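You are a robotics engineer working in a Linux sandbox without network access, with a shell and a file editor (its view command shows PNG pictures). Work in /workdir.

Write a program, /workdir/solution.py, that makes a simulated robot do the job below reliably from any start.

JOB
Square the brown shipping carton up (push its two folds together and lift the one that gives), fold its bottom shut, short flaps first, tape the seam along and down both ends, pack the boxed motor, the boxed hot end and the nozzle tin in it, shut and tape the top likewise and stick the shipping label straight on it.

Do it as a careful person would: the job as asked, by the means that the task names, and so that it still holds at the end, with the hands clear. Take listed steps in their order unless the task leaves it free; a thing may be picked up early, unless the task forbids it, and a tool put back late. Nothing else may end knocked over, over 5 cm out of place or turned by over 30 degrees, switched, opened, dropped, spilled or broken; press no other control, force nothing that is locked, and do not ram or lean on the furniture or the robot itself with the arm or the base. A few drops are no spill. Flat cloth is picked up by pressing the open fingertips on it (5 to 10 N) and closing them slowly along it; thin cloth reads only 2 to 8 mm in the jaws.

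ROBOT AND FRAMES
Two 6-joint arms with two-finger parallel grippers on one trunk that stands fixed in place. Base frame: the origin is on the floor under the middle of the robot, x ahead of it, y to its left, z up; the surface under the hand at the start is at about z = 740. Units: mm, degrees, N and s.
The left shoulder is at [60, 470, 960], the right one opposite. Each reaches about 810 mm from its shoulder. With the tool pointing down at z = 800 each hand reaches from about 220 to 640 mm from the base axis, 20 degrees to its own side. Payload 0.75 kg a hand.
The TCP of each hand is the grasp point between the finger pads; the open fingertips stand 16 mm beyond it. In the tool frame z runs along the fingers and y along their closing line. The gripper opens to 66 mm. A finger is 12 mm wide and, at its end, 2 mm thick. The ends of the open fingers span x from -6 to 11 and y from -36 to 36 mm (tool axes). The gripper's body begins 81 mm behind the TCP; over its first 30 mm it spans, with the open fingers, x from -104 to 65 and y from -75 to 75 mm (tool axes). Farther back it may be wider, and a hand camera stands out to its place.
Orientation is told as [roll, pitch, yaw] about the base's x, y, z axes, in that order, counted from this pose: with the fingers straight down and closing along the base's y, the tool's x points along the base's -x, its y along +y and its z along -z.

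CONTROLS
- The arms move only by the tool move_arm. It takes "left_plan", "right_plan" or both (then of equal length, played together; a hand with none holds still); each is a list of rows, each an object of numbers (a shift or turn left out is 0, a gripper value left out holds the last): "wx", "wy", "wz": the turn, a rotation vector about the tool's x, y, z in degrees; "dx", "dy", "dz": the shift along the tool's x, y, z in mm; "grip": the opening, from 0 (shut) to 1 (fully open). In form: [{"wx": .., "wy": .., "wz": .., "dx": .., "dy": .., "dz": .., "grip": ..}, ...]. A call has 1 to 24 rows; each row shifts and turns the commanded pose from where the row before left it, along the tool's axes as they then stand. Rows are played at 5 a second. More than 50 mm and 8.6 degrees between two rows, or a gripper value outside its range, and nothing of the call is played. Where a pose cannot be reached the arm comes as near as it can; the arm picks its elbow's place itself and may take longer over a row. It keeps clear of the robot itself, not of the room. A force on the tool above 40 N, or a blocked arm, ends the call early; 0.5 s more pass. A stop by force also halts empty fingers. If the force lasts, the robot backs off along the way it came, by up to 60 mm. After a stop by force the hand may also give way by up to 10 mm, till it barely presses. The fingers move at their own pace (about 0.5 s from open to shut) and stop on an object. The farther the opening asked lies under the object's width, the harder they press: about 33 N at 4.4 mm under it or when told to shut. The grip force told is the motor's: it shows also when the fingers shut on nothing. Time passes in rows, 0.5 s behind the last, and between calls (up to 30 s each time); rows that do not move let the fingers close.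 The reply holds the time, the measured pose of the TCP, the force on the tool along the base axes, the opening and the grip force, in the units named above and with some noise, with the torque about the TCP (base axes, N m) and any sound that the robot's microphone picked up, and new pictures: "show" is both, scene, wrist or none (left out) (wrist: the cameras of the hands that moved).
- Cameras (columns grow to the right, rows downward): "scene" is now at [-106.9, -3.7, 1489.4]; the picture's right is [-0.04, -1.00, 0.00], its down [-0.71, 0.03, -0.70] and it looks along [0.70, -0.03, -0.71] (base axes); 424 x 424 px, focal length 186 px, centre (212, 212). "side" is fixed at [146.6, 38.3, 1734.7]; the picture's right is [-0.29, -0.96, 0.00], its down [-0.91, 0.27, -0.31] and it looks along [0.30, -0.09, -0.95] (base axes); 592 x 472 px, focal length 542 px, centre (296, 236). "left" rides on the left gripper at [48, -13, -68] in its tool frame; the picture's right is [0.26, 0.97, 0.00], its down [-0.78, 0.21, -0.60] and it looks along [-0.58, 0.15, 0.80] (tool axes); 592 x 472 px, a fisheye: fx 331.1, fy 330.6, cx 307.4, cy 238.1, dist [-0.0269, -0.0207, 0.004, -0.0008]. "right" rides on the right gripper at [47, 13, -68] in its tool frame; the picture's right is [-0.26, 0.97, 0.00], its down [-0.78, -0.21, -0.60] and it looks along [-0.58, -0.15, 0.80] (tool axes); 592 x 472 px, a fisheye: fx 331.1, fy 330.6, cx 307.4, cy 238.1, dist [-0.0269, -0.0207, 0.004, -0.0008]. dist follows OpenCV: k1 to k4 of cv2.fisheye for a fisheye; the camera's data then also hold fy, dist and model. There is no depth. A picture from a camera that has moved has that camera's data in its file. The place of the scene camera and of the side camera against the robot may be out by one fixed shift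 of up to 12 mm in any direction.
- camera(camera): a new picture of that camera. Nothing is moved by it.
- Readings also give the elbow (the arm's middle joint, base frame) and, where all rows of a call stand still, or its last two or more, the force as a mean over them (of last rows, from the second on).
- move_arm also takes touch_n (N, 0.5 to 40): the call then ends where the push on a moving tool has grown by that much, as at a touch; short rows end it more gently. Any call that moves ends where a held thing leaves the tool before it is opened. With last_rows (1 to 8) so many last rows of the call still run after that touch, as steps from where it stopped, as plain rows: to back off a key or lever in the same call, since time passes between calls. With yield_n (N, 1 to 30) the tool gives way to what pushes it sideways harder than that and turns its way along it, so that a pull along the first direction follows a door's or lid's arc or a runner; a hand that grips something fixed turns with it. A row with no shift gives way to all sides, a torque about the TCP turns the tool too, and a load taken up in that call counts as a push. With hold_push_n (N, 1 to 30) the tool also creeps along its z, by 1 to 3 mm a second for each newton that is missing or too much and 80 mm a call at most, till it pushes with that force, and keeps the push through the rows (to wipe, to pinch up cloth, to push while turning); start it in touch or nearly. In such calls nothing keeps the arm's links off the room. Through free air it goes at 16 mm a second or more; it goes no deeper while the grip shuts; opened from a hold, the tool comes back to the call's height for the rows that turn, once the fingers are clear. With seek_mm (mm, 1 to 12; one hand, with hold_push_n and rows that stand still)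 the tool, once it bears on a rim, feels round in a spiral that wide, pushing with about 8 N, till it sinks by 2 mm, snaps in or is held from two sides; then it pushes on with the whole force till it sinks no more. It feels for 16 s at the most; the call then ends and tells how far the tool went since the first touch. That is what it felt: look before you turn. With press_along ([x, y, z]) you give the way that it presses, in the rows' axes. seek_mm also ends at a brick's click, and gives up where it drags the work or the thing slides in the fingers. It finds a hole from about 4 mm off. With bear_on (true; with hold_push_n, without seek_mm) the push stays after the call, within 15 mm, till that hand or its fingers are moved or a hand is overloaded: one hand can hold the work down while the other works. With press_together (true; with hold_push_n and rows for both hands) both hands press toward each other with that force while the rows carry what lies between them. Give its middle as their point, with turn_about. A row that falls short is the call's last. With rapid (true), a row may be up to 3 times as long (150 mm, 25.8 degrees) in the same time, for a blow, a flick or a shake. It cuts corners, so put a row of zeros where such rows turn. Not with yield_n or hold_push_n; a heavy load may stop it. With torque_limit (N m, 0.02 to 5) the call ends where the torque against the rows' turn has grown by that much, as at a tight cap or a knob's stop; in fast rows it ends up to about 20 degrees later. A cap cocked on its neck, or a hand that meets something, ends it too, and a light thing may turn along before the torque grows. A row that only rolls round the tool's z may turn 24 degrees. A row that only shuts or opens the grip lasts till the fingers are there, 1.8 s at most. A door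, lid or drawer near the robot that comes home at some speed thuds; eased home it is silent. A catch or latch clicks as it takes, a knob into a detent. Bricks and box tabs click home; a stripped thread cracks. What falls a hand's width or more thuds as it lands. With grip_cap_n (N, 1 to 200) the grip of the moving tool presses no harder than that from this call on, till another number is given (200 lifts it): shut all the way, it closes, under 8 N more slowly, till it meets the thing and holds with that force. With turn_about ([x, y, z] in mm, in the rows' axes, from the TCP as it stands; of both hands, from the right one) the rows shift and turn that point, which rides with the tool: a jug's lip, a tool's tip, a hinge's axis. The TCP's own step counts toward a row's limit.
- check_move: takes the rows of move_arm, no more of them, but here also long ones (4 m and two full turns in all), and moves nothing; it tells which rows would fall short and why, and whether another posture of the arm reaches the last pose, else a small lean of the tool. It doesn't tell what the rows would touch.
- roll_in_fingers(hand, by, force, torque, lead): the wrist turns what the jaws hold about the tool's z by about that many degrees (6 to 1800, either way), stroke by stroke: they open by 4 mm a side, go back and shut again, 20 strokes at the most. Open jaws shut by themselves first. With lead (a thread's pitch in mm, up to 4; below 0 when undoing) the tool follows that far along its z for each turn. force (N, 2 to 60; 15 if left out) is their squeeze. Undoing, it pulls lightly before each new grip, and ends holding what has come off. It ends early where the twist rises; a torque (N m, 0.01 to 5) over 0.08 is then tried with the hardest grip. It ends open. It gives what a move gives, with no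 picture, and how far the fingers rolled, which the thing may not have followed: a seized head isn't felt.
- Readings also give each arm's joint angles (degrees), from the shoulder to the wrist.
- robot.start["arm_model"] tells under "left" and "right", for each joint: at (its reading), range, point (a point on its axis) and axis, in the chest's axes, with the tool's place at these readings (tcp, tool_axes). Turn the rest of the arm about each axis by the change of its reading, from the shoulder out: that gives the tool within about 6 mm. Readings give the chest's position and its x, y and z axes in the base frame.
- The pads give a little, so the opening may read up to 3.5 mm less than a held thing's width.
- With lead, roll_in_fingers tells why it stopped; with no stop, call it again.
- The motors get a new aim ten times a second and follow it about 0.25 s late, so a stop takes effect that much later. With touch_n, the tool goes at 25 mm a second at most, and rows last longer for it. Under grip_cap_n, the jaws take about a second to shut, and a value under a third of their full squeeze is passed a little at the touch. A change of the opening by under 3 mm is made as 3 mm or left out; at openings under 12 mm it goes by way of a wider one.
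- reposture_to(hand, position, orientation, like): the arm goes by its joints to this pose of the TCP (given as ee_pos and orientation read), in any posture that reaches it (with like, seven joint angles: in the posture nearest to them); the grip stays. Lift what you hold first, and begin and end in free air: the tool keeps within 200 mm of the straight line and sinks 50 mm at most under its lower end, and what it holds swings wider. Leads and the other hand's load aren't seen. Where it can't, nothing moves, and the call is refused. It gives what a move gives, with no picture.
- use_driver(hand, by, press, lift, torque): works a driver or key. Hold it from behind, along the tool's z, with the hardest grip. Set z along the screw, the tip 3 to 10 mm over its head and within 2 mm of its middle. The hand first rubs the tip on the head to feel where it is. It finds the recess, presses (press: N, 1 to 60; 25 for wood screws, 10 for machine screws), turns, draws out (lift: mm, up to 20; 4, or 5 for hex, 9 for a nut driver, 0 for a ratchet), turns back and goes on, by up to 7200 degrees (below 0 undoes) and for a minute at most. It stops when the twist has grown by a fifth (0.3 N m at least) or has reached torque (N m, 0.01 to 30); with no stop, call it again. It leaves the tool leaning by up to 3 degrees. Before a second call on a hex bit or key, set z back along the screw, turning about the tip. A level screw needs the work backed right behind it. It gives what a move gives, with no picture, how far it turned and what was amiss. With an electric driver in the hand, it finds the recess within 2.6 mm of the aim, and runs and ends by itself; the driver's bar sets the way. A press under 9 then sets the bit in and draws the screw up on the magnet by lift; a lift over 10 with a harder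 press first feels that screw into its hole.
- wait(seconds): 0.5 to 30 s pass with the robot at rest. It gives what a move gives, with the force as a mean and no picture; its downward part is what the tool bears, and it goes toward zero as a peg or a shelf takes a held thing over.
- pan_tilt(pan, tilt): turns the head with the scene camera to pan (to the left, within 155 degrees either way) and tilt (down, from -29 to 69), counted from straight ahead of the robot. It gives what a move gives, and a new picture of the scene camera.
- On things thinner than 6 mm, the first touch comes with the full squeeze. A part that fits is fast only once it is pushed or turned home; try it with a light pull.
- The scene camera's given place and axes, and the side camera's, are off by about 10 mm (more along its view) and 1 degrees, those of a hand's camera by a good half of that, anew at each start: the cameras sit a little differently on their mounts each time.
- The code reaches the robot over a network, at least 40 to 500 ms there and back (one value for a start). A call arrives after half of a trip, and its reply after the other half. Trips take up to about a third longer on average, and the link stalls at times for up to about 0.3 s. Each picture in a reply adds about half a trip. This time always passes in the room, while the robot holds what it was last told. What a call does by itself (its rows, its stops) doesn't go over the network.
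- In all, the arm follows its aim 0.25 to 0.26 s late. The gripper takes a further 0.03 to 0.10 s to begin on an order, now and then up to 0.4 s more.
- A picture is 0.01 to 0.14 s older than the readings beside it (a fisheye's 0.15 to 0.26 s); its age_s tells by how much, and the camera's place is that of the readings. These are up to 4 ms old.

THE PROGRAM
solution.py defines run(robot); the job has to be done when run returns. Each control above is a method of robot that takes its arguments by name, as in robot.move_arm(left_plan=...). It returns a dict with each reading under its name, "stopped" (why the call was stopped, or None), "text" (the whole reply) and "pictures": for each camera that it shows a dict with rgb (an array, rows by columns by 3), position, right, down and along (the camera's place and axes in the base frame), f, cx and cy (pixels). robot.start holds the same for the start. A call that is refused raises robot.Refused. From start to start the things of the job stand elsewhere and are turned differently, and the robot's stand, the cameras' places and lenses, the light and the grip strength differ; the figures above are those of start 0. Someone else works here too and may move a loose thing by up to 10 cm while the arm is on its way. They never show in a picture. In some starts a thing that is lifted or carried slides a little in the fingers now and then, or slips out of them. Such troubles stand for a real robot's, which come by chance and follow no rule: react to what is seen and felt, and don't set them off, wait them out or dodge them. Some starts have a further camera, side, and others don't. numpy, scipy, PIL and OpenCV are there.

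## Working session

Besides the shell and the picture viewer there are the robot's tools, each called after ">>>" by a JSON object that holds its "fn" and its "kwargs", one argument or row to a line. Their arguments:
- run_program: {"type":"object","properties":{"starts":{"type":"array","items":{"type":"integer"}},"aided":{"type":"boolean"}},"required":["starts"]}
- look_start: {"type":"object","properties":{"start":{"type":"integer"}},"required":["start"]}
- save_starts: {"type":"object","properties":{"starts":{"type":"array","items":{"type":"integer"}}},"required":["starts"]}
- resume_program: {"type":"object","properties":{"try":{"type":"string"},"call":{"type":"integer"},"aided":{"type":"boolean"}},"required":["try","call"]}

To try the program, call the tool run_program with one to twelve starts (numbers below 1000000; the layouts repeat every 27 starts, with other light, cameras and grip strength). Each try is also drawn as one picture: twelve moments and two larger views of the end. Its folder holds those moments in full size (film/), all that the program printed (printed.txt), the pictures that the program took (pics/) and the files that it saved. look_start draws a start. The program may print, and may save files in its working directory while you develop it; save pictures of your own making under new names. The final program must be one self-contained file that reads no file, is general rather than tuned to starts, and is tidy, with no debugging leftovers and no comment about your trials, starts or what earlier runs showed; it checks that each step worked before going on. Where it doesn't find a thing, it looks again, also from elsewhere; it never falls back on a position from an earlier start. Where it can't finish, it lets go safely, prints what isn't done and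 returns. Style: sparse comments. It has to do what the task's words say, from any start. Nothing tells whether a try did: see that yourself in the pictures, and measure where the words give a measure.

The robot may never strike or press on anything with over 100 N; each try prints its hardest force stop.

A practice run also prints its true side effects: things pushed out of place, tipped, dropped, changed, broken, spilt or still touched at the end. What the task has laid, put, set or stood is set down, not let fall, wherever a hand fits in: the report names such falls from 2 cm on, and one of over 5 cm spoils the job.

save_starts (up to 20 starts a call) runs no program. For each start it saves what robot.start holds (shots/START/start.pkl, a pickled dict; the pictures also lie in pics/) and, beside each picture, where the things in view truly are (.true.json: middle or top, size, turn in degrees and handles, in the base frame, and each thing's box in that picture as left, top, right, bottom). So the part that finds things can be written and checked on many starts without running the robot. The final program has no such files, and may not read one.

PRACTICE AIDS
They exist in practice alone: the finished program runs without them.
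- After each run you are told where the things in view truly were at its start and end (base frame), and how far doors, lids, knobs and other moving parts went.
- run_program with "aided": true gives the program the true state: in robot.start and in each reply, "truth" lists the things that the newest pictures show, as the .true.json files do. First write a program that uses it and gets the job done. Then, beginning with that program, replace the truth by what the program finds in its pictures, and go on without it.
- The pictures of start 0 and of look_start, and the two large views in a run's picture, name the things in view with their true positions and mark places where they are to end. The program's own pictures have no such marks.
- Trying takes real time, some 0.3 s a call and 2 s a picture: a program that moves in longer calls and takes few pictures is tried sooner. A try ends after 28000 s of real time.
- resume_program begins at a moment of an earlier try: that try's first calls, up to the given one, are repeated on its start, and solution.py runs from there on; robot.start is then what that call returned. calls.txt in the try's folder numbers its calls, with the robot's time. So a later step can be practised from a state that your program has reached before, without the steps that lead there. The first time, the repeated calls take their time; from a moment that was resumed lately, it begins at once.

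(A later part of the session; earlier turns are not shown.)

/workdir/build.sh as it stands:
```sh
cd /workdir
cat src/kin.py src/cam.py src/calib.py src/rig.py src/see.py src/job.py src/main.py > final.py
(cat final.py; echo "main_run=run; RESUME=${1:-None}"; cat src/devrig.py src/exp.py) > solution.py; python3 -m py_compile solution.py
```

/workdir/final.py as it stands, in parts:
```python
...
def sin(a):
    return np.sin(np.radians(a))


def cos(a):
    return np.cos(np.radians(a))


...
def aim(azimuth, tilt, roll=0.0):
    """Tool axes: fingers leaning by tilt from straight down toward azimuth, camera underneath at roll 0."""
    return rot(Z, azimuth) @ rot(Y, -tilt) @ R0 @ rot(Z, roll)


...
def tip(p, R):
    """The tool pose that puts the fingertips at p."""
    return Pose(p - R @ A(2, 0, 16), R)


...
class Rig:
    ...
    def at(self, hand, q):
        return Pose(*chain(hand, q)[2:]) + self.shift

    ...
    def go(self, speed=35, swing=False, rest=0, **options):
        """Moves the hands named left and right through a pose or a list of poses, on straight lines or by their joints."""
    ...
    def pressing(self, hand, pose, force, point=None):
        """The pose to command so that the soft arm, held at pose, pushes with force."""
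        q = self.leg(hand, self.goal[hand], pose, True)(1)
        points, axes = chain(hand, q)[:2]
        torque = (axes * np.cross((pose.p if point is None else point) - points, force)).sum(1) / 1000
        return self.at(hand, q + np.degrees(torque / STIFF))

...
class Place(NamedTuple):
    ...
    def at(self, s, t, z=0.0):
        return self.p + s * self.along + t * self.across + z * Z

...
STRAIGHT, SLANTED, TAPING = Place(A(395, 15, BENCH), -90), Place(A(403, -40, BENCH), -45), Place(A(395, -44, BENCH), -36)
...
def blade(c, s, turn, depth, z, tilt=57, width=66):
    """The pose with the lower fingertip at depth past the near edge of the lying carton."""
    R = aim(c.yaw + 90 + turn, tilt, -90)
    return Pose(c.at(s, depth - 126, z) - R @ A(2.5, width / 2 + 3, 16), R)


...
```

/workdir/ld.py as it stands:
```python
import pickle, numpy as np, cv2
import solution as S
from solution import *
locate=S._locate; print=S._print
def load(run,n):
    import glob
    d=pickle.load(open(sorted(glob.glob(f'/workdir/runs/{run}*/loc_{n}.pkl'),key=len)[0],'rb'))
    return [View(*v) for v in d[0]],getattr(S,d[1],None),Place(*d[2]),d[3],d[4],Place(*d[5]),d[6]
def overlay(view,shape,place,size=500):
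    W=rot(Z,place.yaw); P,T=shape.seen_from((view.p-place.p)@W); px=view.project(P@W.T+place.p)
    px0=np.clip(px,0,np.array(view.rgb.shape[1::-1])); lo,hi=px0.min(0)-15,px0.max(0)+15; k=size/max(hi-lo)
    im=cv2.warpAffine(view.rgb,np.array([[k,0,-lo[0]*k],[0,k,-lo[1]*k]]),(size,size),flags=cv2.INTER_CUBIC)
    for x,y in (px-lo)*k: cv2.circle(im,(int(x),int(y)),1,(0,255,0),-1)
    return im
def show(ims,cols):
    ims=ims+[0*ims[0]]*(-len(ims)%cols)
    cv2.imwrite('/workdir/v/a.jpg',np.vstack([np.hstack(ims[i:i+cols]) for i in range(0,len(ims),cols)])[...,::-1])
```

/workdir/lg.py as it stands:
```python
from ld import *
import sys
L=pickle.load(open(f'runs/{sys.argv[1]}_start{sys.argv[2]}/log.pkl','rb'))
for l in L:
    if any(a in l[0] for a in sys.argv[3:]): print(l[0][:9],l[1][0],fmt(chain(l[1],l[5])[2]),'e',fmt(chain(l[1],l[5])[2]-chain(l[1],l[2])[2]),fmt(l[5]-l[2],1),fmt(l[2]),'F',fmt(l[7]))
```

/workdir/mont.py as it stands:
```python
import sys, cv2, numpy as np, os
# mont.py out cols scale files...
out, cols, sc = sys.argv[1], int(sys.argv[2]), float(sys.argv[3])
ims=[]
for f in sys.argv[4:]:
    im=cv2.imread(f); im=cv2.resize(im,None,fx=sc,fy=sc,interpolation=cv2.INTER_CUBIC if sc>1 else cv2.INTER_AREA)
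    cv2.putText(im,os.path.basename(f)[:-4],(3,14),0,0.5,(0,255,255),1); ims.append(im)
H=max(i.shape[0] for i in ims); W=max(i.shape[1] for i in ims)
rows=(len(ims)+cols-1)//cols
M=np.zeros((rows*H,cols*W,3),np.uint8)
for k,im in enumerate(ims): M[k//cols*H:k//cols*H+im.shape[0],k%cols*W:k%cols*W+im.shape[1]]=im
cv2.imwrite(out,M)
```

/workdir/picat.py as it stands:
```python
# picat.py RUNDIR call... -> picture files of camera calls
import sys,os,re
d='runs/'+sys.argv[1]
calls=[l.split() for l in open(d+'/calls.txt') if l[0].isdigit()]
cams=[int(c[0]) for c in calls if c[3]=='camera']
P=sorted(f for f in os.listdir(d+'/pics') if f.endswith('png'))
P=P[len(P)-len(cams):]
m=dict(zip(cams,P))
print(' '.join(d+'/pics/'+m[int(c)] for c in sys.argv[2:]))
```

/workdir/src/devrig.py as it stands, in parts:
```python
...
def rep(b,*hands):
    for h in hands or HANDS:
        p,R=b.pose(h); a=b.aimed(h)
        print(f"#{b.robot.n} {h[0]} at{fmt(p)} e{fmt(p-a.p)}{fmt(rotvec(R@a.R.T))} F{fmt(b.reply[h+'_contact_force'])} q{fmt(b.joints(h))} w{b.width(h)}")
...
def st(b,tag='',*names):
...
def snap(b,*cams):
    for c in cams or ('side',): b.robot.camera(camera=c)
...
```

```bash
cd /workdir; for s in 2 6 1 3 13 24; do echo == $s; grep -v "SEE\|MARK\|cpu\|ready" runs/107_start$s/log.txt | cut -c1-150; done
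```

```text
== 2
  resync 12 right
err [15 -0 0] [-0 -0 -3]
18 take rel [46 -15 -0] yaw56 tilt 0 [828.0, 830.0] F [-0 -2 2] w 23.0 e [-1 1 -1] ([411.0, -444.0], -91.0)
19 settled rel [46 -15 -0] yaw56 tilt 0 [828.0, 830.0] F [-0 -2 2] w 23.0 e [-1 1 -1] ([411.0, -444.0], -91.0)
20 grip rel [46 -15 2] yaw56 tilt 0 [829.0, 834.0] F [-0 -4 3] w 0.5 e [-0 1 0] ([411.0, -444.0], -91.0)
22 pull rel [46 -14 -1] yaw55 tilt 11 [825.0, 844.0] F [2 -2 -9] w 0.2 e [-2 2 -0] ([411.0, -444.0], -91.0)
24 lift rel [43 -12 -19] yaw54 tilt 24 [838.0, 884.0] F [4 -2 -8] w 0.2 e [-1 3 0] ([411.0, -444.0], -91.0)
29 swung rel [-29 -30 11] yaw150 tilt 33 [913.0, 967.0] F [-1 -5 3] w 0.0 e [-1 2 1] None
30 put rel [-30 -34 1] yaw152 tilt 18 [841.0, 882.0] F [-2 -6 5] w 0.0 e [-1 2 3] None
32 end rel [-30 -33 1] yaw152 tilt 18 [841.0, 882.0] F [-1 -5 4] w 0.0 e [-1 2 2] None
== 6
  resync 12 right
err [4 4 0] [0 0 0]
18 take rel [49 -25 -2] yaw55 tilt 0 [828.0, 830.0] F [-2 1 6] w 23.0 e [1 0 1] ([417.0, -401.0], -92.0)
19 settled rel [49 -25 -2] yaw55 tilt 0 [828.0, 830.0] F [-2 1 6] w 23.0 e [1 0 1] ([417.0, -401.0], -92.0)
20 grip rel [49 -24 -1] yaw55 tilt 0 [829.0, 835.0] F [-4 -2 9] w 0.4 e [2 -0 3] ([417.0, -401.0], -92.0)
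22 pull rel [49 -23 -4] yaw54 tilt 8 [826.0, 839.0] F [1 1 -8] w 0.4 e [-1 2 1] ([417.0, -401.0], -92.0)
24 lift rel [45 -21 -20] yaw54 tilt 24 [837.0, 883.0] F [3 -1 -10] w 0.4 e [-1 1 -0] ([417.0, -401.0], -92.0)
29 swung rel [-10 -41 -25] yaw162 tilt 64 [859.0, 947.0] F [-2 -7 3] w 0.0 e [-0 -0 0] None
30 put rel [-11 -44 -22] yaw160 tilt 63 [792.0, 883.0] F [-1 -6 4] w 0.0 e [-0 1 2] None
32 end rel [-13 -47 -15] yaw158 tilt 60 [797.0, 890.0] F [-1 -4 3] w 0.0 e [-0 1 1] None
== 1
  resync 12 right
err [5 1 0] [0 0 0]
18 take rel [30 -40 0] yaw81 tilt 0 [828.0, 830.0] F [6 -4 -7] w 23.4 e [-3 1 -2] ([465.0, -447.0], -79.0)
20 settled rel [30 -37 -1] yaw81 tilt 0 [828.0, 830.0] F [-1 0 -6] w 23.4 e [0 0 -0] ([465.0, -447.0], -79.0)
21 grip rel [31 -37 -0] yaw81 tilt 0 [829.0, 834.0] F [-2 0 -0] w 0.6 e [1 -0 1] ([465.0, -447.0], -79.0)
23 pull rel [31 -37 1] yaw81 tilt 10 [826.0, 843.0] F [5 -4 -7] w 0.2 e [-1 1 -2] ([465.0, -447.0], -79.0)
25 lift rel [29 -35 -16] yaw81 tilt 19 [844.0, 880.0] F [6 -3 -7] w 0.2 e [-0 2 -2] ([465.0, -447.0], -79.0)
30 swung rel [27 -38 -17] yaw80 tilt 20 [888.0, 925.0] F [1 5 -8] w 0.2 e [-1 -2 -4] None
31 put rel [27 -38 -18] yaw80 tilt 20 [822.0, 859.0] F [-1 -4 5] w 0.2 e [-1 1 1] None
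33 end rel [27 -38 -17] yaw80 tilt 19 [823.0, 858.0] F [-1 -4 5] w 0.2 e [-0 1 -0] None
== 3
  resync 12 right
err [-0 -1 0] [-0 -0 -4]
18 take rel [33 -44 -2] yaw80 tilt 0 [828.0, 830.0] F [2 -2 1] w 23.5 e [-2 1 1] ([420.0, -407.0], -104.0)
22 settled rel [33 -42 -1] yaw80 tilt 0 [828.0, 830.0] F [-1 3 -4] w 23.5 e [0 -0 0] ([420.0, -407.0], -104.0)
23 grip rel [33 -43 3] yaw80 tilt 3 [829.0, 836.0] F [-3 1 -1] w 0.6 e [-0 -0 0] ([420.0, -407.0], -104.0)
25 pull rel [33 -42 -0] yaw80 tilt 7 [829.0, 840.0] F [4 -1 -9] w 0.3 e [-2 1 -1] ([420.0, -407.0], -104.0)
27 lift rel [32 -40 -12] yaw80 tilt 19 [850.0, 886.0] F [4 -1 -8] w 0.3 e [-2 2 -0] ([420.0, -407.0], -104.0)
  TEXT 29 right hand out of reach, approached as far as the arm can: row 2 (row 2: the arm would meet the robot's body; short by 3.0 mm and 2.0 degree
  TEXT 30 right hand out of reach, approached as far as the arm can: row 1 (row 1: the arm would meet the robot's body; short by 11.0 mm and 4.0 degre
  TEXT 31 right hand out of reach, approached as far as the arm can: row 1 (row 1: the arm would meet the robot's body; short by 19.0 mm and 5.0 degre
32 swung rel [4 -45 -16] yaw106 tilt 39 [821.0, 879.0] F [1 6 3] w 0.3 e [-138 -363 -62] ([420.0, -407.0], -104.0)
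  TEXT 33 right hand out of reach, approached as far as the arm can: row 5 (row 5: the arm would meet the robot's body; short by 5.0 mm and 0.0 degree
33 put rel [5 -49 -8] yaw108 tilt 22 [815.0, 861.0] F [-3 6 10] w 1.4 e [-133 -372 -12] ([420.0, -407.0], -104.0)
35 end rel [5 -50 -8] yaw109 tilt 21 [813.0, 860.0] F [-2 5 9] w 1.7 e [-133 -372 -13] ([420.0, -407.0], -104.0)
== 13
  resync 3 left
  resync 4 right
  resync 21 right
err [3 1 0] [-0 -0 -1]
34 take rel [29 -40 -1] yaw80 tilt 0 [828.0, 830.0] F [2 -2 2] w 23.4 e [-0 1 -0] ([399.0, -440.0], -96.0)
35 settled rel [29 -40 -1] yaw80 tilt 0 [828.0, 830.0] F [2 -2 2] w 23.4 e [-0 1 -0] ([399.0, -440.0], -96.0)
36 grip rel [29 -41 2] yaw80 tilt 3 [829.0, 834.0] F [3 -2 1] w 0.4 e [-1 1 -0] ([399.0, -440.0], -96.0)
38 pull rel [29 -41 0] yaw80 tilt 6 [829.0, 838.0] F [3 -3 -8] w 0.4 e [-2 2 -1] ([399.0, -440.0], -96.0)
40 lift rel [27 -39 -13] yaw81 tilt 19 [849.0, 885.0] F [5 -3 -7] w 0.4 e [-1 2 0] ([399.0, -440.0], -96.0)
  TEXT 42 right hand out of reach, approached as far as the arm can: row 5 (row 5: the arm would meet the robot's body; short by 6.0 mm and 4.0 degree
45 swung rel [-24 -42 4] yaw154 tilt 22 [982.0, 1020.0] F [-10 -2 1] w 0.4 e [339 -426 69] ([399.0, -440.0], -96.0)
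46 put rel [-24 -43 2] yaw154 tilt 22 [916.0, 953.0] F [-10 -4 3] w 0.4 e [350 -405 75] ([399.0, -440.0], -96.0)
48 end rel [-24 -42 2] yaw153 tilt 21 [916.0, 953.0] F [-7 -2 3] w 0.4 e [351 -405 74] ([399.0, -440.0], -96.0)
== 24
  resync 3 left
  resync 4 right
  resync 28 right
err [-6 0 0] [0 0 3]
34 take rel [29 -51 -0] yaw79 tilt 0 [828.0, 830.0] F [5 -4 -7] w 23.7 e [-2 3 -1] ([427.0, -416.0], -83.0)
36 settled rel [32 -50 -1] yaw79 tilt 0 [828.0, 830.0] F [-2 1 -5] w 23.7 e [-1 0 0] ([427.0, -416.0], -83.0)
37 grip rel [32 -50 0] yaw79 tilt 1 [829.0, 834.0] F [-0 2 -0] w 0.5 e [-1 -0 1] ([427.0, -416.0], -83.0)
39 pull rel [32 -50 -2] yaw80 tilt 5 [829.0, 837.0] F [5 -3 -8] w 0.3 e [-1 1 0] ([427.0, -416.0], -83.0)
41 lift rel [29 -48 -14] yaw80 tilt 18 [849.0, 882.0] F [5 -2 -8] w 0.3 e [-2 1 0] ([427.0, -416.0], -83.0)
46 swung rel [26 -49 -18] yaw86 tilt 18 [891.0, 925.0] F [0 2 2] w 0.3 e [-2 -1 -2] None
47 put rel [26 -49 -18] yaw86 tilt 19 [824.0, 858.0] F [-2 -4 5] w 0.3 e [-2 -0 1] None
49 end rel [26 -49 -17] yaw86 tilt 18 [825.0, 858.0] F [-0 -3 5] w 0.3 e [-2 0 1] None
```

```bash
cd /workdir
./py mont.py v/a.jpg 3 0.7 $(./py picat.py 107_start2 13 19) $(./py picat.py 107_start6 19) $(./py picat.py 107_start1 20) $(./py picat.py 107_start24 36) $(./py picat.py 107_start24 41); grep SEE runs/107_start2/log.txt | cut -c1-150
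```

```text
#7 SEE lying [463 -3 743] -94 [2] m0.35 T   a=2 c[451 -5 746] l-95/-0 hz0.00
#10 SEE board_s [465 355 740] -112 [] m0.47
#14 SEE label_s [400 -443 829] -0 [] m0.82
```

View /workdir/v/a.jpg

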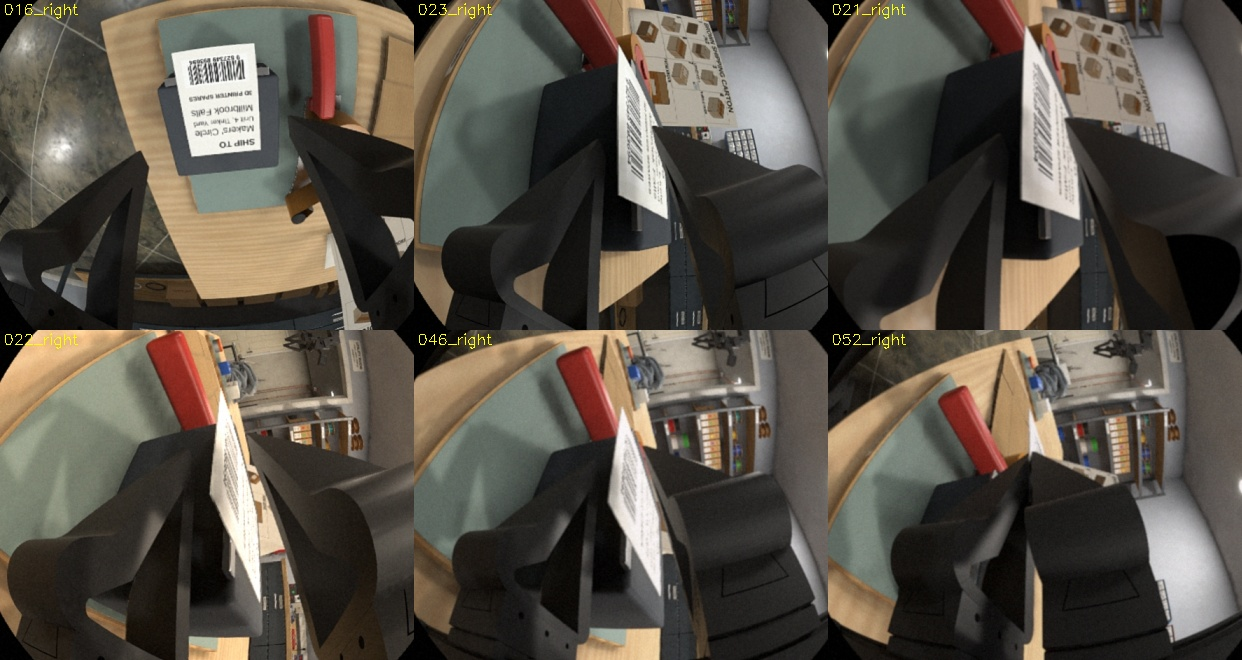

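```bash
cd /workdir && for d in runs/10[2-5]*; do echo $d $(stat -c '%w' $d | cut -c12-19) $(stat -c '%y' $d/film.png | cut -c12-19); done; cut -c1-150 runs/106_start23/log.txt | head -30; ./py lg.py 106 23 take_back open_tube touch_down | head -24| cut -c1-150; grep -B1 -A1 "swz" runs/106_start24/log.txt | cut -c1-130 | head -24
```

```text
runs/102_start23 11:07:10 00:00:00
runs/103_start23 11:22:19 00:00:00
runs/104_start23 11:25:53 00:00:00
runs/105_start23 11:31:28 00:00:00
MARK survey 15
#20 SEE lying [480 31 737] -87 [2] m0.36 T   a=2 c[477 35 746] l-86/-0 hz-0.00
#23 SEE board_s [448 345 740] -100 [] m0.47
  resync 25 right
#27 SEE label_s [378 -421 829] -5 [] m0.61
#36 SEE lying [519 17 740] -90 [2] m0.36 T   a=2 c[516 23 746] l-90/0 hz0.00
MARK slide_flat 36
STOP 59 stopped in row 17 (left hand): the force on the tool passed its limit at 40 N (the readings are
TROUBLE 59 an arm was stopped in row 17 (left hand): the force on the tool passed its limit at 40 N ( ['_run_code:88', 'square_up:977', 'open_tube:931
  TEXT 73 heard: thud
  TEXT 80 right hand out of reach, approached as far as the arm can: row 1 (row 1: the arm would meet the robot's body; short by 6.0 mm and 0.0 degree
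  TEXT 81 right hand out of reach, approached as far as the arm can: row 1 (row 1: the arm would meet the robot's body; short by 4.0 mm and 0.0 degree
  TEXT 82 right hand out of reach, approached as far as the arm can: row 1 (row 1: the arm would meet the robot's body; short by 4.0 mm and 0.0 degree
  TEXT 83 right hand out of reach, approached as far as the arm can: row 1 (row 1: the arm would meet the robot's body; short by 5.0 mm and 0.0 degree
  TEXT 84 right hand out of reach, approached as far as the arm can: row 1 (row 1: the arm would meet the robot's body; short by 5.0 mm and 0.0 degree
  TEXT 85 right hand out of reach, approached as far as the arm can: row 1 (row 1: the arm would meet the robot's body; short by 5.0 mm and 0.0 degree
  TEXT 86 right hand out of reach, approached as far as the arm can: row 1 (row 1: the arm would meet the robot's body; short by 5.0 mm and 0.0 degree
  TEXT 87 right hand out of reach, approached as far as the arm can: row 1 (row 1: the arm would meet the robot's body; short by 5.0 mm and 0.0 degree
  TEXT 88 right hand out of reach, approached as far as the arm can: row 1 (row 1: the arm would meet the robot's body; short by 5.0 mm and 0.0 degree
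  TEXT 89 right hand out of reach, approached as far as the arm can: row 1 (row 1: the arm would meet the robot's body; short by 5.0 mm and 0.0 degree
  TEXT 90 right hand out of reach, approached as far as the arm can: row 1 (row 1: the arm would meet the robot's body; short by 5.0 mm and 0.0 degree
  TEXT 91 right hand out of reach, approached as far as the arm can: row 1 (row 1: the arm would meet the robot's body; short by 5.0 mm and 0.0 degree
  TEXT 92 right hand out of reach, approached as far as the arm can: row 1 (row 1: the arm would meet the robot's body; short by 5.0 mm and 0.0 degree
  TEXT 93 right hand out of reach, approached as far as the arm can: row 1 (row 1: the arm would meet the robot's body; short by 5.0 mm and 0.0 degree
TROUBLE 93 the bench was not felt ['square_up:977', 'let_go:827', 'touch_down:439']
  resync 99 left
  resync 100 right
#103 SEE lying [400 -13 740] -105 [24] m0.23 T  bb=-10 a=21 c[473 -24 779] l-104/2 hz0.02
#107 SEE lying [367 142 740] -100 [59] m0.19 T  bb=-10 a=21 c[473 -24 779] l-104/2 hz0.02
  resync 109 right
take_back l [499 75 843] e [0 3 -2] [-0.1 -0.2 0.7 -0.3 -0.5 -0.4] [42 49 55 1 66 -3] F [-12 10 1]
take_back r [386 -68 842] e [-2 -2 -2] [0.2 -0.0 0.3 0.3 0.3 -0.1] [63 29 105 -71 34 15] F [-1 -0 3]
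take_back l [498 75 777] e [-0 2 -0] [-0.1 0.0 -0.1 -0.2 0.5 -0.6] [42 54 57 1 58 -3] F [1 -2 3]
take_back r [379 -71 784] e [-0 -3 0] [0.0 -0.2 0.2 0.9 0.3 -0.7] [66 40 109 -104 43 54] F [1 3 3]
touch_dow r [380 -67 780] e [1 1 -1] [-0.2 0.1 0.1 -1.0 -0.2 0.9] [66 41 109 -105 43 54] F [-3 -2 4]
touch_dow r [380 -68 777] e [0 1 -1] [-0.2 0.1 0.2 -1.2 -0.2 0.9] [66 41 109 -105 43 55] F [-4 -6 7]
touch_dow r [380 -67 777] e [0 1 2] [-0.1 -0.2 0.2 -1.1 -0.0 0.4] [66 42 109 -106 43 55] F [-5 -8 10]
touch_dow r [380 -67 777] e [0 1 5] [0.0 -0.6 0.4 -0.7 0.2 -0.1] [66 42 109 -106 43 56] F [-8 -12 14]
take_back l [498 75 769] e [9 -6 24] [-0.1 -2.2 -0.4 -0.1 -0.1 -0.8] [42 57 59 1 57 -3] F [-8 7 25]
take_back r [381 -66 777] e [-4 3 -2] [0.5 0.2 0.1 -0.5 0.0 0.0] [65 41 108 -106 42 54] F [-4 -1 -2]
take_back r [398 -67 793] e [-7 3 -3] [0.8 -0.0 0.4 0.1 -0.3 0.8] [65 43 108 -115 50 61] F [-2 1 2]
take_back r [422 -100 791] e [-8 5 -6] [1.0 0.4 0.1 0.1 -0.6 1.0] [59 42 113 -125 52 68] F [2 8 -12]
take_back r [421 -103 780] e [-3 0 2] [0.5 -0.4 0.3 0.9 0.3 1.3] [59 42 112 -120 45 64] F [-9 -9 1]
take_back l [499 74 849] e [1 2 -6] [-0.1 0.5 0.3 -0.2 -0.6 -0.3] [42 48 54 1 68 -3] F [2 -2 -5]
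open_tube r [415 -109 781] e [-2 3 4] [0.4 -0.5 -0.0 0.5 -0.0 0.8] [59 40 113 -113 43 60] F [3 6 0]
open_tube l [507 224 826] e [-1 2 -7] [-0.1 1.1 -0.5 -0.1 0.6 -0.3] [32 43 67 -9 75 -55] F [12 -7 -3]
open_tube l [507 223 772] e [-1 1 -1] [-0.1 0.1 0.0 0.1 0.1 -0.3] [32 49 69 -9 67 -54] F [0 -1 2]
open_tube l [513 215 755] e [12 27 3] [-3.0 -0.3 0.2 -0.7 1.2 0.4] [36 53 65 -9 67 -52] F [-11 14 10]
touch_dow r [416 -121 898] e [16 -20 5] [-2.3 -0.9 0.1 2.0 0.2 4.9] [66 36 118 -125 74 70] F [-4 -15 3]
touch_dow r [417 -121 895] e [17 -20 7] [-2.4 -1.0 -0.1 2.1 0.2 4.4] [66 37 118 -125 75 70] F [-4 -14 4]
touch_dow r [417 -121 890] e [17 -20 7] [-2.4 -1.0 -0.2 2.3 0.1 4.0] [66 38 118 -125 75 71] F [-3 -13 4]
touch_dow r [417 -121 884] e [17 -20 6] [-2.4 -1.0 -0.2 2.3 -0.0 3.9] [66 39 118 -125 76 71] F [-4 -13 3]
touch_dow r [417 -121 879] e [17 -20 6] [-2.4 -0.9 -0.1 2.3 -0.1 3.6] [66 40 118 -126 76 72] F [-3 -13 4]
touch_dow r [417 -120 874] e [17 -19 6] [-2.4 -0.9 -0.1 2.0 -0.1 3.2] [66 41 117 -126 76 72] F [-3 -13 4]
  TEXT 214 heard: rip, rip
 gun t38 sk-1 reach[168 -30 10] F[6 3 -7] q3=81 swz[-92 22 19] w 21.8 216
  TEXT 217 heard: rip, rip
 gun t36 sk-0 reach[169 -31 10] F[7 2 15] q3=91 swz[-71 10 12] w 21.8 218
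  TEXT 221 heard: rip, rip, rip, rip
  TEXT 222 heard: rip, rip
 gun t34 sk-1 reach[172 -35 13] F[1 -4 -2] q3=66 swz[130 10 -10] w 21.8 224
  TEXT 225 heard: rip, rip
 gun t32 sk7 reach[171 -35 12] F[-7 4 1] q3=68 swz[125 18 -65] w 23.4 226
 gun t33 sk7 reach[172 -34 12] F[-2 18 -7] q3=72 swz[174 13 -71] w 23.4 228
  TEXT 232 heard: snap
--
  TEXT 295 heard: rip, rip
 gun t34 sk-0 reach[173 -30 10] F[4 2 -9] q3=81 swz[-88 10 17] w 21.8 297
  TEXT 298 heard: rip, rip, rip
 gun t33 sk-1 reach[174 -31 10] F[6 2 15] q3=91 swz[-68 2 11] w 21.8 299
  TEXT 302 heard: rip, rip, rip, rip
  TEXT 303 heard: rip
 gun t31 sk-2 reach[177 -37 12] F[1 0 -0] q3=66 swz[136 2 -5] w 21.8 305
  TEXT 306 heard: rip, rip
 gun t28 sk7 reach[177 -35 11] F[-5 5 -0] q3=68 swz[127 7 -62] w 23.7 307
 gun t29 sk5 reach[178 -34 12] F[-1 18 -6] q3=72 swz[176 2 -67] w 23.1 309
  TEXT 310 heard: snap
--
```

```bash
cd /workdir && for s in 1 10 15 2 4 6 24 25; do ./py lg.py 106 $s open_tube | sed -n 4,6p | sed 's/\] \[[^F]*F/] F/' | cut -c10-70 | tr '\n' '|'; echo; done; ls runs/106_start23/film; sed -n 57,64p runs/106_start23/calls.txt | cut -c1-200; sed -n 72,75p runs/106_start23/calls.txt | cut -c1-100; ls runs/106_start23/pics | tail -3
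```

```text
 l [511 201 757] e [8 17 2] F [-7 9 6]| l [521 53 758] e [40 41 2] F [-7 16 7]| r [401 -106 904] e [6 -9 2] F [-2 -6 4]|
 l [503 197 759] e [7 11 4] F [-11 12 4]| l [509 42 758] e [26 28 3] F [-9 18 9]| r [407 -107 900] e [7 -9 -2] F [3 -1 2]|
 l [504 195 756] e [8 13 2] F [-11 11 5]| l [523 50 759] e [41 39 4] F [-6 16 7]| r [407 -112 901] e [6 -10 -0] F [-2 -7 5]|
 l [515 204 758] e [13 20 2] F [-9 14 9]| l [530 56 761] e [48 43 4] F [-10 23 12]| r [400 -108 903] e [5 -12 -1] F [-2 -8 5]|
 l [498 191 757] e [6 9 3] F [-10 11 4]| l [512 44 755] e [32 33 0] F [-8 16 6]| r [407 -117 900] e [8 -13 -1] F [-3 -6 5]|
 l [510 201 756] e [11 14 2] F [4 2 11]| l [524 56 758] e [42 41 3] F [-6 17 8]| r [404 -107 903] e [7 -11 1] F [-3 -8 4]|
 l [505 198 754] e [8 16 2] F [-8 12 6]| l [520 52 754] e [39 41 2] F [-5 17 8]| r [403 -109 899] e [5 -8 0] F [-4 -7 5]|
 l [507 201 755] e [10 18 3] F [-10 12 7]| l [522 53 758] e [43 42 5] F [-7 18 10]| r [400 -109 902] e [5 -8 3] F [-2 -4 4]|
00_0s.png
01_21s.png
02_40s.png
03_50s.png
04_78s.png
05_94s.png
06_106s.png
07_130s.png
08_155s.png
09_173s.png
10_198s.png
11_228s.png
57 129.8 s move_arm
58 135.3 s move_arm
59 139.3 s move_arm
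60 140.6 s move_arm
61 142.1 s move_arm
62 144.0 s move_arm
63 147.1 s move_arm
64 148.0 s move_arm
72 155.3 s move_arm
73 156.3 s move_arm
74 157.2 s move_arm
75 158.1 s move_arm
132_right.png
133_scene.json
133_scene.png
```

```bash
cd /workdir && ./py mont.py v/a.jpg 3 0.7 runs/106_start23/film/07* runs/106_start23/film/08* runs/106_start23/film/10*
```

```text
(no output)
```

View /workdir/v/a.jpg

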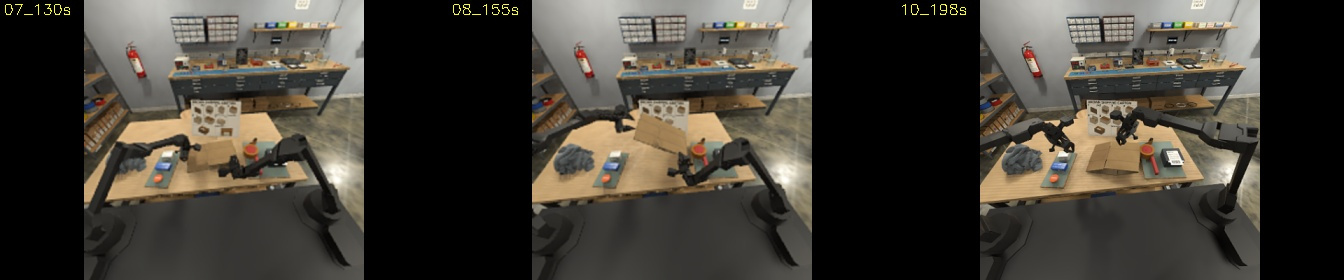

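```bash
cd /workdir && cp src/exp.py src/exp_labtake.py && cat > src/exp.py <<'E'
def exp(self):
    c=self.carton
    def push(a, force=0, gap=0, rise=0):
        lean = min(0.6 * a - 10, 46)
        pose = tip(c.at(-40 - 150 * cos(a) - gap, -12, 5 * abs(sin(lean)) + rise), aim(c.yaw, lean))
        return self.pressing('left', pose, force * (c.along - 0.4 * Z))
    def lift(a, force=0):
        return self.pressing('right', blade(c, 130, 12, 36, max(28, 8 + 150 * sin(a)), min(90, 58 + 0.7 * a), 3), -force * c.along)
    snap(self,'left','scene'); st(self,0)
    for step in (15, 6), (22, 7), (30, 7), (45, 6), (60, 6), (75, 6), (90, 6), (100, 6):
        self.go(left=push(*step),right=lift(*step),speed=9); snap(self,'left','scene'); rep(self); st(self,step)
E
sh build.sh "[('106_start23',57)]"
```

```text
(no output)
```

>>> {"fn": "resume_program", "kwargs": {
  "try": "106_start23",
  "call": 57,
  "aided": true
}}

```text
start 23: the program ran to its end; ended at 149 s after 24 calls; force stops 1, the hardest at 40 N; side effects: carton back bottom is still touched; carton left is still touched; picture: runs/108_start23/film.png
truly, at the start (base frame, mm): brown shipping carton middle [472.0, 110.0, 742.0], turned -86.0 degrees; boxed motor middle [530.0, 338.0, 775.0], turned -94.0 degrees; brown shipping carton inside top [428.0, 107.0, 818.0], turned -86.0 degrees; boxed hot end middle [439.0, 353.0, 769.0], turned -103.0 degrees; nozzle tin middle [349.0, 364.0, 766.0], turned -99.0 degrees; shipping label middle [381.0, -416.0, 829.0], turned -94.0 degrees; brown shipping carton back bottom flap middle [394.0, -45.0, 751.0], turned to 0.0 degrees (shut 90.0, open 0.0); brown shipping carton back wall middle [482.0, -39.0, 751.0], turned to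 178.0 degrees (shut 90.0, open 0.0); brown shipping carton front bottom flap middle [384.0, 104.0, 742.0], turned to 0.0 degrees (shut 90.0, open 0.0); brown shipping carton left bottom flap middle [385.0, 139.0, 748.0], turned to 0.0 degrees (shut 90.0, open 0.0); brown shipping carton left wall middle [470.0, 145.0, 748.0], turned to 2.0 degrees (shut 90.0, open 0.0); order board middle [441.0, 353.0, 747.0], turned -99.0 degrees; brown shipping carton back top flap middle [571.0, -33.0, 751.0], turned to 0.0 degrees (shut 90.0, open 0.0); brown shipping carton front top flap middle [561.0, 116.0, 742.0], turned to 0.0 degrees (shut 90.0, open 0.0); brown shipping carton left top flap middle [555.0, 151.0, 748.0], turned to 0.0 degrees (shut 90.0, open 0.0); red tape gun middle [455.0, -272.0, 783.0], turned -2.0 degrees
truly, at the end (base frame, mm): brown shipping carton middle [534.0, -49.0, 750.0], turned -88.0 degrees; boxed motor middle [530.0, 338.0, 775.0], turned -94.0 degrees; brown shipping carton inside top [485.0, -51.0, 824.0], turned -88.0 degrees; boxed hot end middle [439.0, 353.0, 769.0], turned -103.0 degrees; nozzle tin middle [349.0, 364.0, 766.0], turned -99.0 degrees; shipping label middle [381.0, -416.0, 829.0], turned -94.0 degrees; brown shipping carton back bottom flap middle [436.0, -51.0, 901.0], turned to -3.7 degrees (shut 90.0, open 0.0); brown shipping carton left wall middle [525.0, 64.0, 828.0], turned to 91.3 degrees (shut 90.0, open 0.0); brown shipping carton left bottom flap middle [440.0, 61.0, 824.0], turned to 0.0 degrees (shut 90.0, open 0.0); brown shipping carton left top flap middle [610.0, 68.0, 833.0], turned to -1.3 degrees (shut 90.0, open 0.0); brown shipping carton right bottom flap middle [449.0, -163.0, 820.0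], turned to -0.1 degrees (shut 90.0, open 0.0); brown shipping carton back wall middle [525.0, -48.0, 904.0], turned to 88.7 degrees (shut 90.0, open 0.0); brown shipping carton front bottom flap middle [445.0, -52.0, 745.0], turned to 0.4 degrees (shut 90.0, open 0.0); brown shipping carton front top flap middle [622.0, -45.0, 756.0], turned to 1.2 degrees (shut 90.0, open 0.0); brown shipping carton right wall middle [533.0, -160.0, 825.0], turned to 91.3 degrees (shut 90.0, open 0.0); brown shipping carton back top flap middle [613.0, -44.0, 909.0], turned to 0.0 degrees (shut 90.0, open 0.0)
truly, parts that move: brown shipping carton back bottom flap turns from 90 (shut) to 0 (open) degrees: 0 at the start, -23.1 to 0.1 on the way, -3.7 at the end; brown shipping carton back wall turns from 90 (shut) to 0 (open) degrees: 178 at the start, 88.7 to 178 on the way, 88.7 at the end; brown shipping carton front bottom flap turns from 90 (shut) to 0 (open) degrees: 0 at the start, 0 to 0.4 on the way, 0.4 at the end; brown shipping carton left bottom flap turns from 90 (shut) to 0 (open) degrees: 0 at the start, 0 to 0 on the way, 0 at the end; brown shipping carton left wall turns from 90 (shut) to 0 (open) degrees: 2 at the start, 2 to 91.3 on the way, 91.3 at the end; brown shipping carton back top flap turns from 90 (shut) to 0 (open) degrees: 0 at the start, 0 to 0 on the way, 0 at the end; brown shipping carton front top flap turns from 90 (shut) to 0 (open) degrees: 0 at the start, 0 to 1.9 on the way, 1.2 at the end; brown shipping carton left top flap turns from 90 (shut) to 0 (open) degrees: 0 at the start, -1.3 to 0 on the way, -1.3 at the end
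FAIL Trouble('an arm was stopped in row 3 (left hand): the force on the tool passed its limit at 40 N (the readings are from after the  ['exp:1510', 'go:392', 'play:1478', 'play:372']
cpu 1
```

```bash
cd /workdir; cut -c1-150 runs/108_start23/log.txt; ./py mont.py v/a.jpg 3 0.6 $(ls runs/108_start23/pics/*left.png | tail -9 | sed -n '1p;2p;3p;4p;5p;7p')
```

```text
RESUME 106_start23 57 129.8 129.8
 T 0 bb=-23 a=2 c[527 21 746] l-86/-0 hz-0.00
#62 l at[512 210 757] e[19 38 2][2 -0 2] F[8 8 6] q[31 50 72 -2 60 -59] w46.9
#62 r at[410 -107 798] e[10 -15 -2][0 1 -3] F[1 -2 3] q[62 42 115 -119 54 69] w2.6
 T (15, 6) bb=-18 ft=2 a=2 c[522 24 757] l-86/2 hz-0.05
#65 l at[513 209 758] e[23 46 2][2 -0 3] F[9 10 8] q[29 48 74 2 57 -62] w47.5
#65 r at[407 -106 813] e[11 -16 -4][-1 1 -3] F[2 -1 -6] q[64 42 116 -121 60 69] w2.6
 T (22, 7) bb=-13 ft=2 a=7 c[522 23 768] l-86/3 hz-0.06
#68 l at[515 201 759] e[26 45 3][1 -1 4] F[1 12 2] q[28 48 75 8 53 -66] w46.9
#68 r at[405 -107 829] e[10 -17 -4][-1 1 -3] F[-1 -6 -3] q[64 42 117 -122 66 70] w2.6
 T (30, 7) bb=-8 ft=2 a=13 c[523 18 781] l-87/4 hz-0.07
#71 l at[510 169 760] e[20 29 4][0 -0 4] F[0 9 3] q[28 48 77 20 49 -73] w47.2
#71 r at[400 -100 863] e[3 -6 2][1 0 -1] F[-1 -2 5] q[66 42 117 -126 77 74] w2.6
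 T (45, 6)  a=50 c[521 6 803] l-87/-2 hz-0.01
#74 l at[517 158 761] e[29 46 4][1 -1 3] F[-8 22 20] q[26 49 77 31 47 -84] w47.5
#74 r at[399 -100 880] e[3 -7 -4][-1 1 -1] F[2 3 -8] q[66 39 118 -126 75 71] w2.6
 T (60, 6) bb=-4 a=54 c[524 -2 814] l-87/1 hz0.04
#77 l at[521 121 760] e[36 42 4][0 -1 4] F[-10 19 16] q[27 52 74 45 45 -92] w47.2
#77 r at[399 -101 897] e[3 -7 -2][-0 1 -1] F[2 4 -8] q[66 36 119 -125 74 69] w2.6
 T (75, 6) bb=-4 a=70 c[526 -21 824] l-87/0 hz0.05
#80 l at[524 85 761] e[41 43 6][0 -1 5] F[-9 19 15] q[28 55 72 58 45 -101] w46.5
#80 r at[399 -100 903] e[3 -6 -2][-0 0 -1] F[3 4 -7] q[66 35 119 -125 74 69] w2.6
 T (90, 6) bb=-4 a=87 c[528 -40 827] l-88/-0 hz0.06
STOP 81 stopped in row 3 (left hand): the force on the tool passed its limit at 40 N (the readings are 
FAIL Trouble('an arm was stopped in row 3 (left hand): the force on the tool passed its limit at 40 N (the readings are from after the stop)') ['exp:1
MARK end 81
cpu 1
```

View /workdir/v/a.jpg

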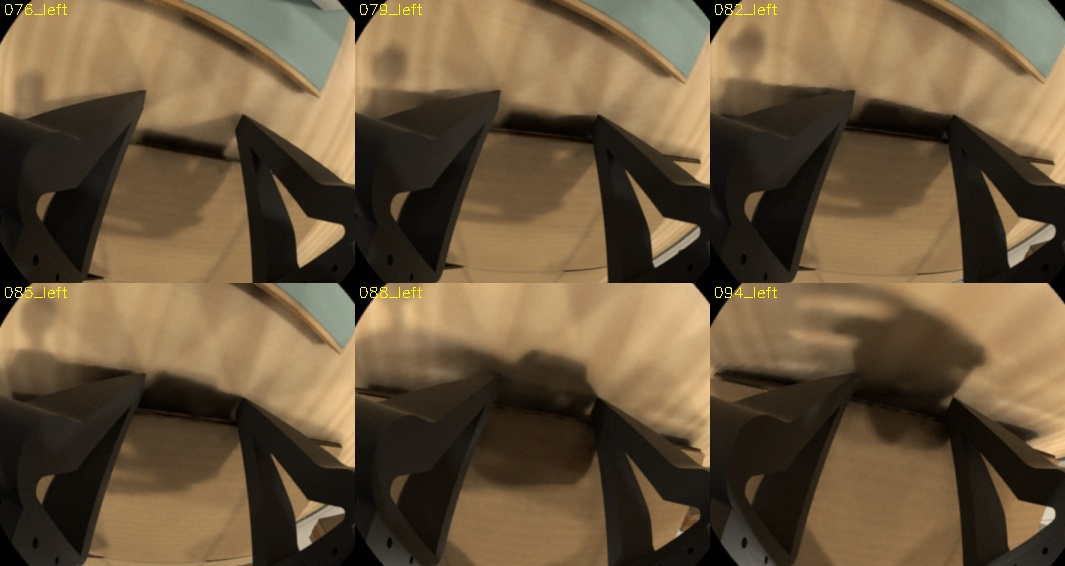

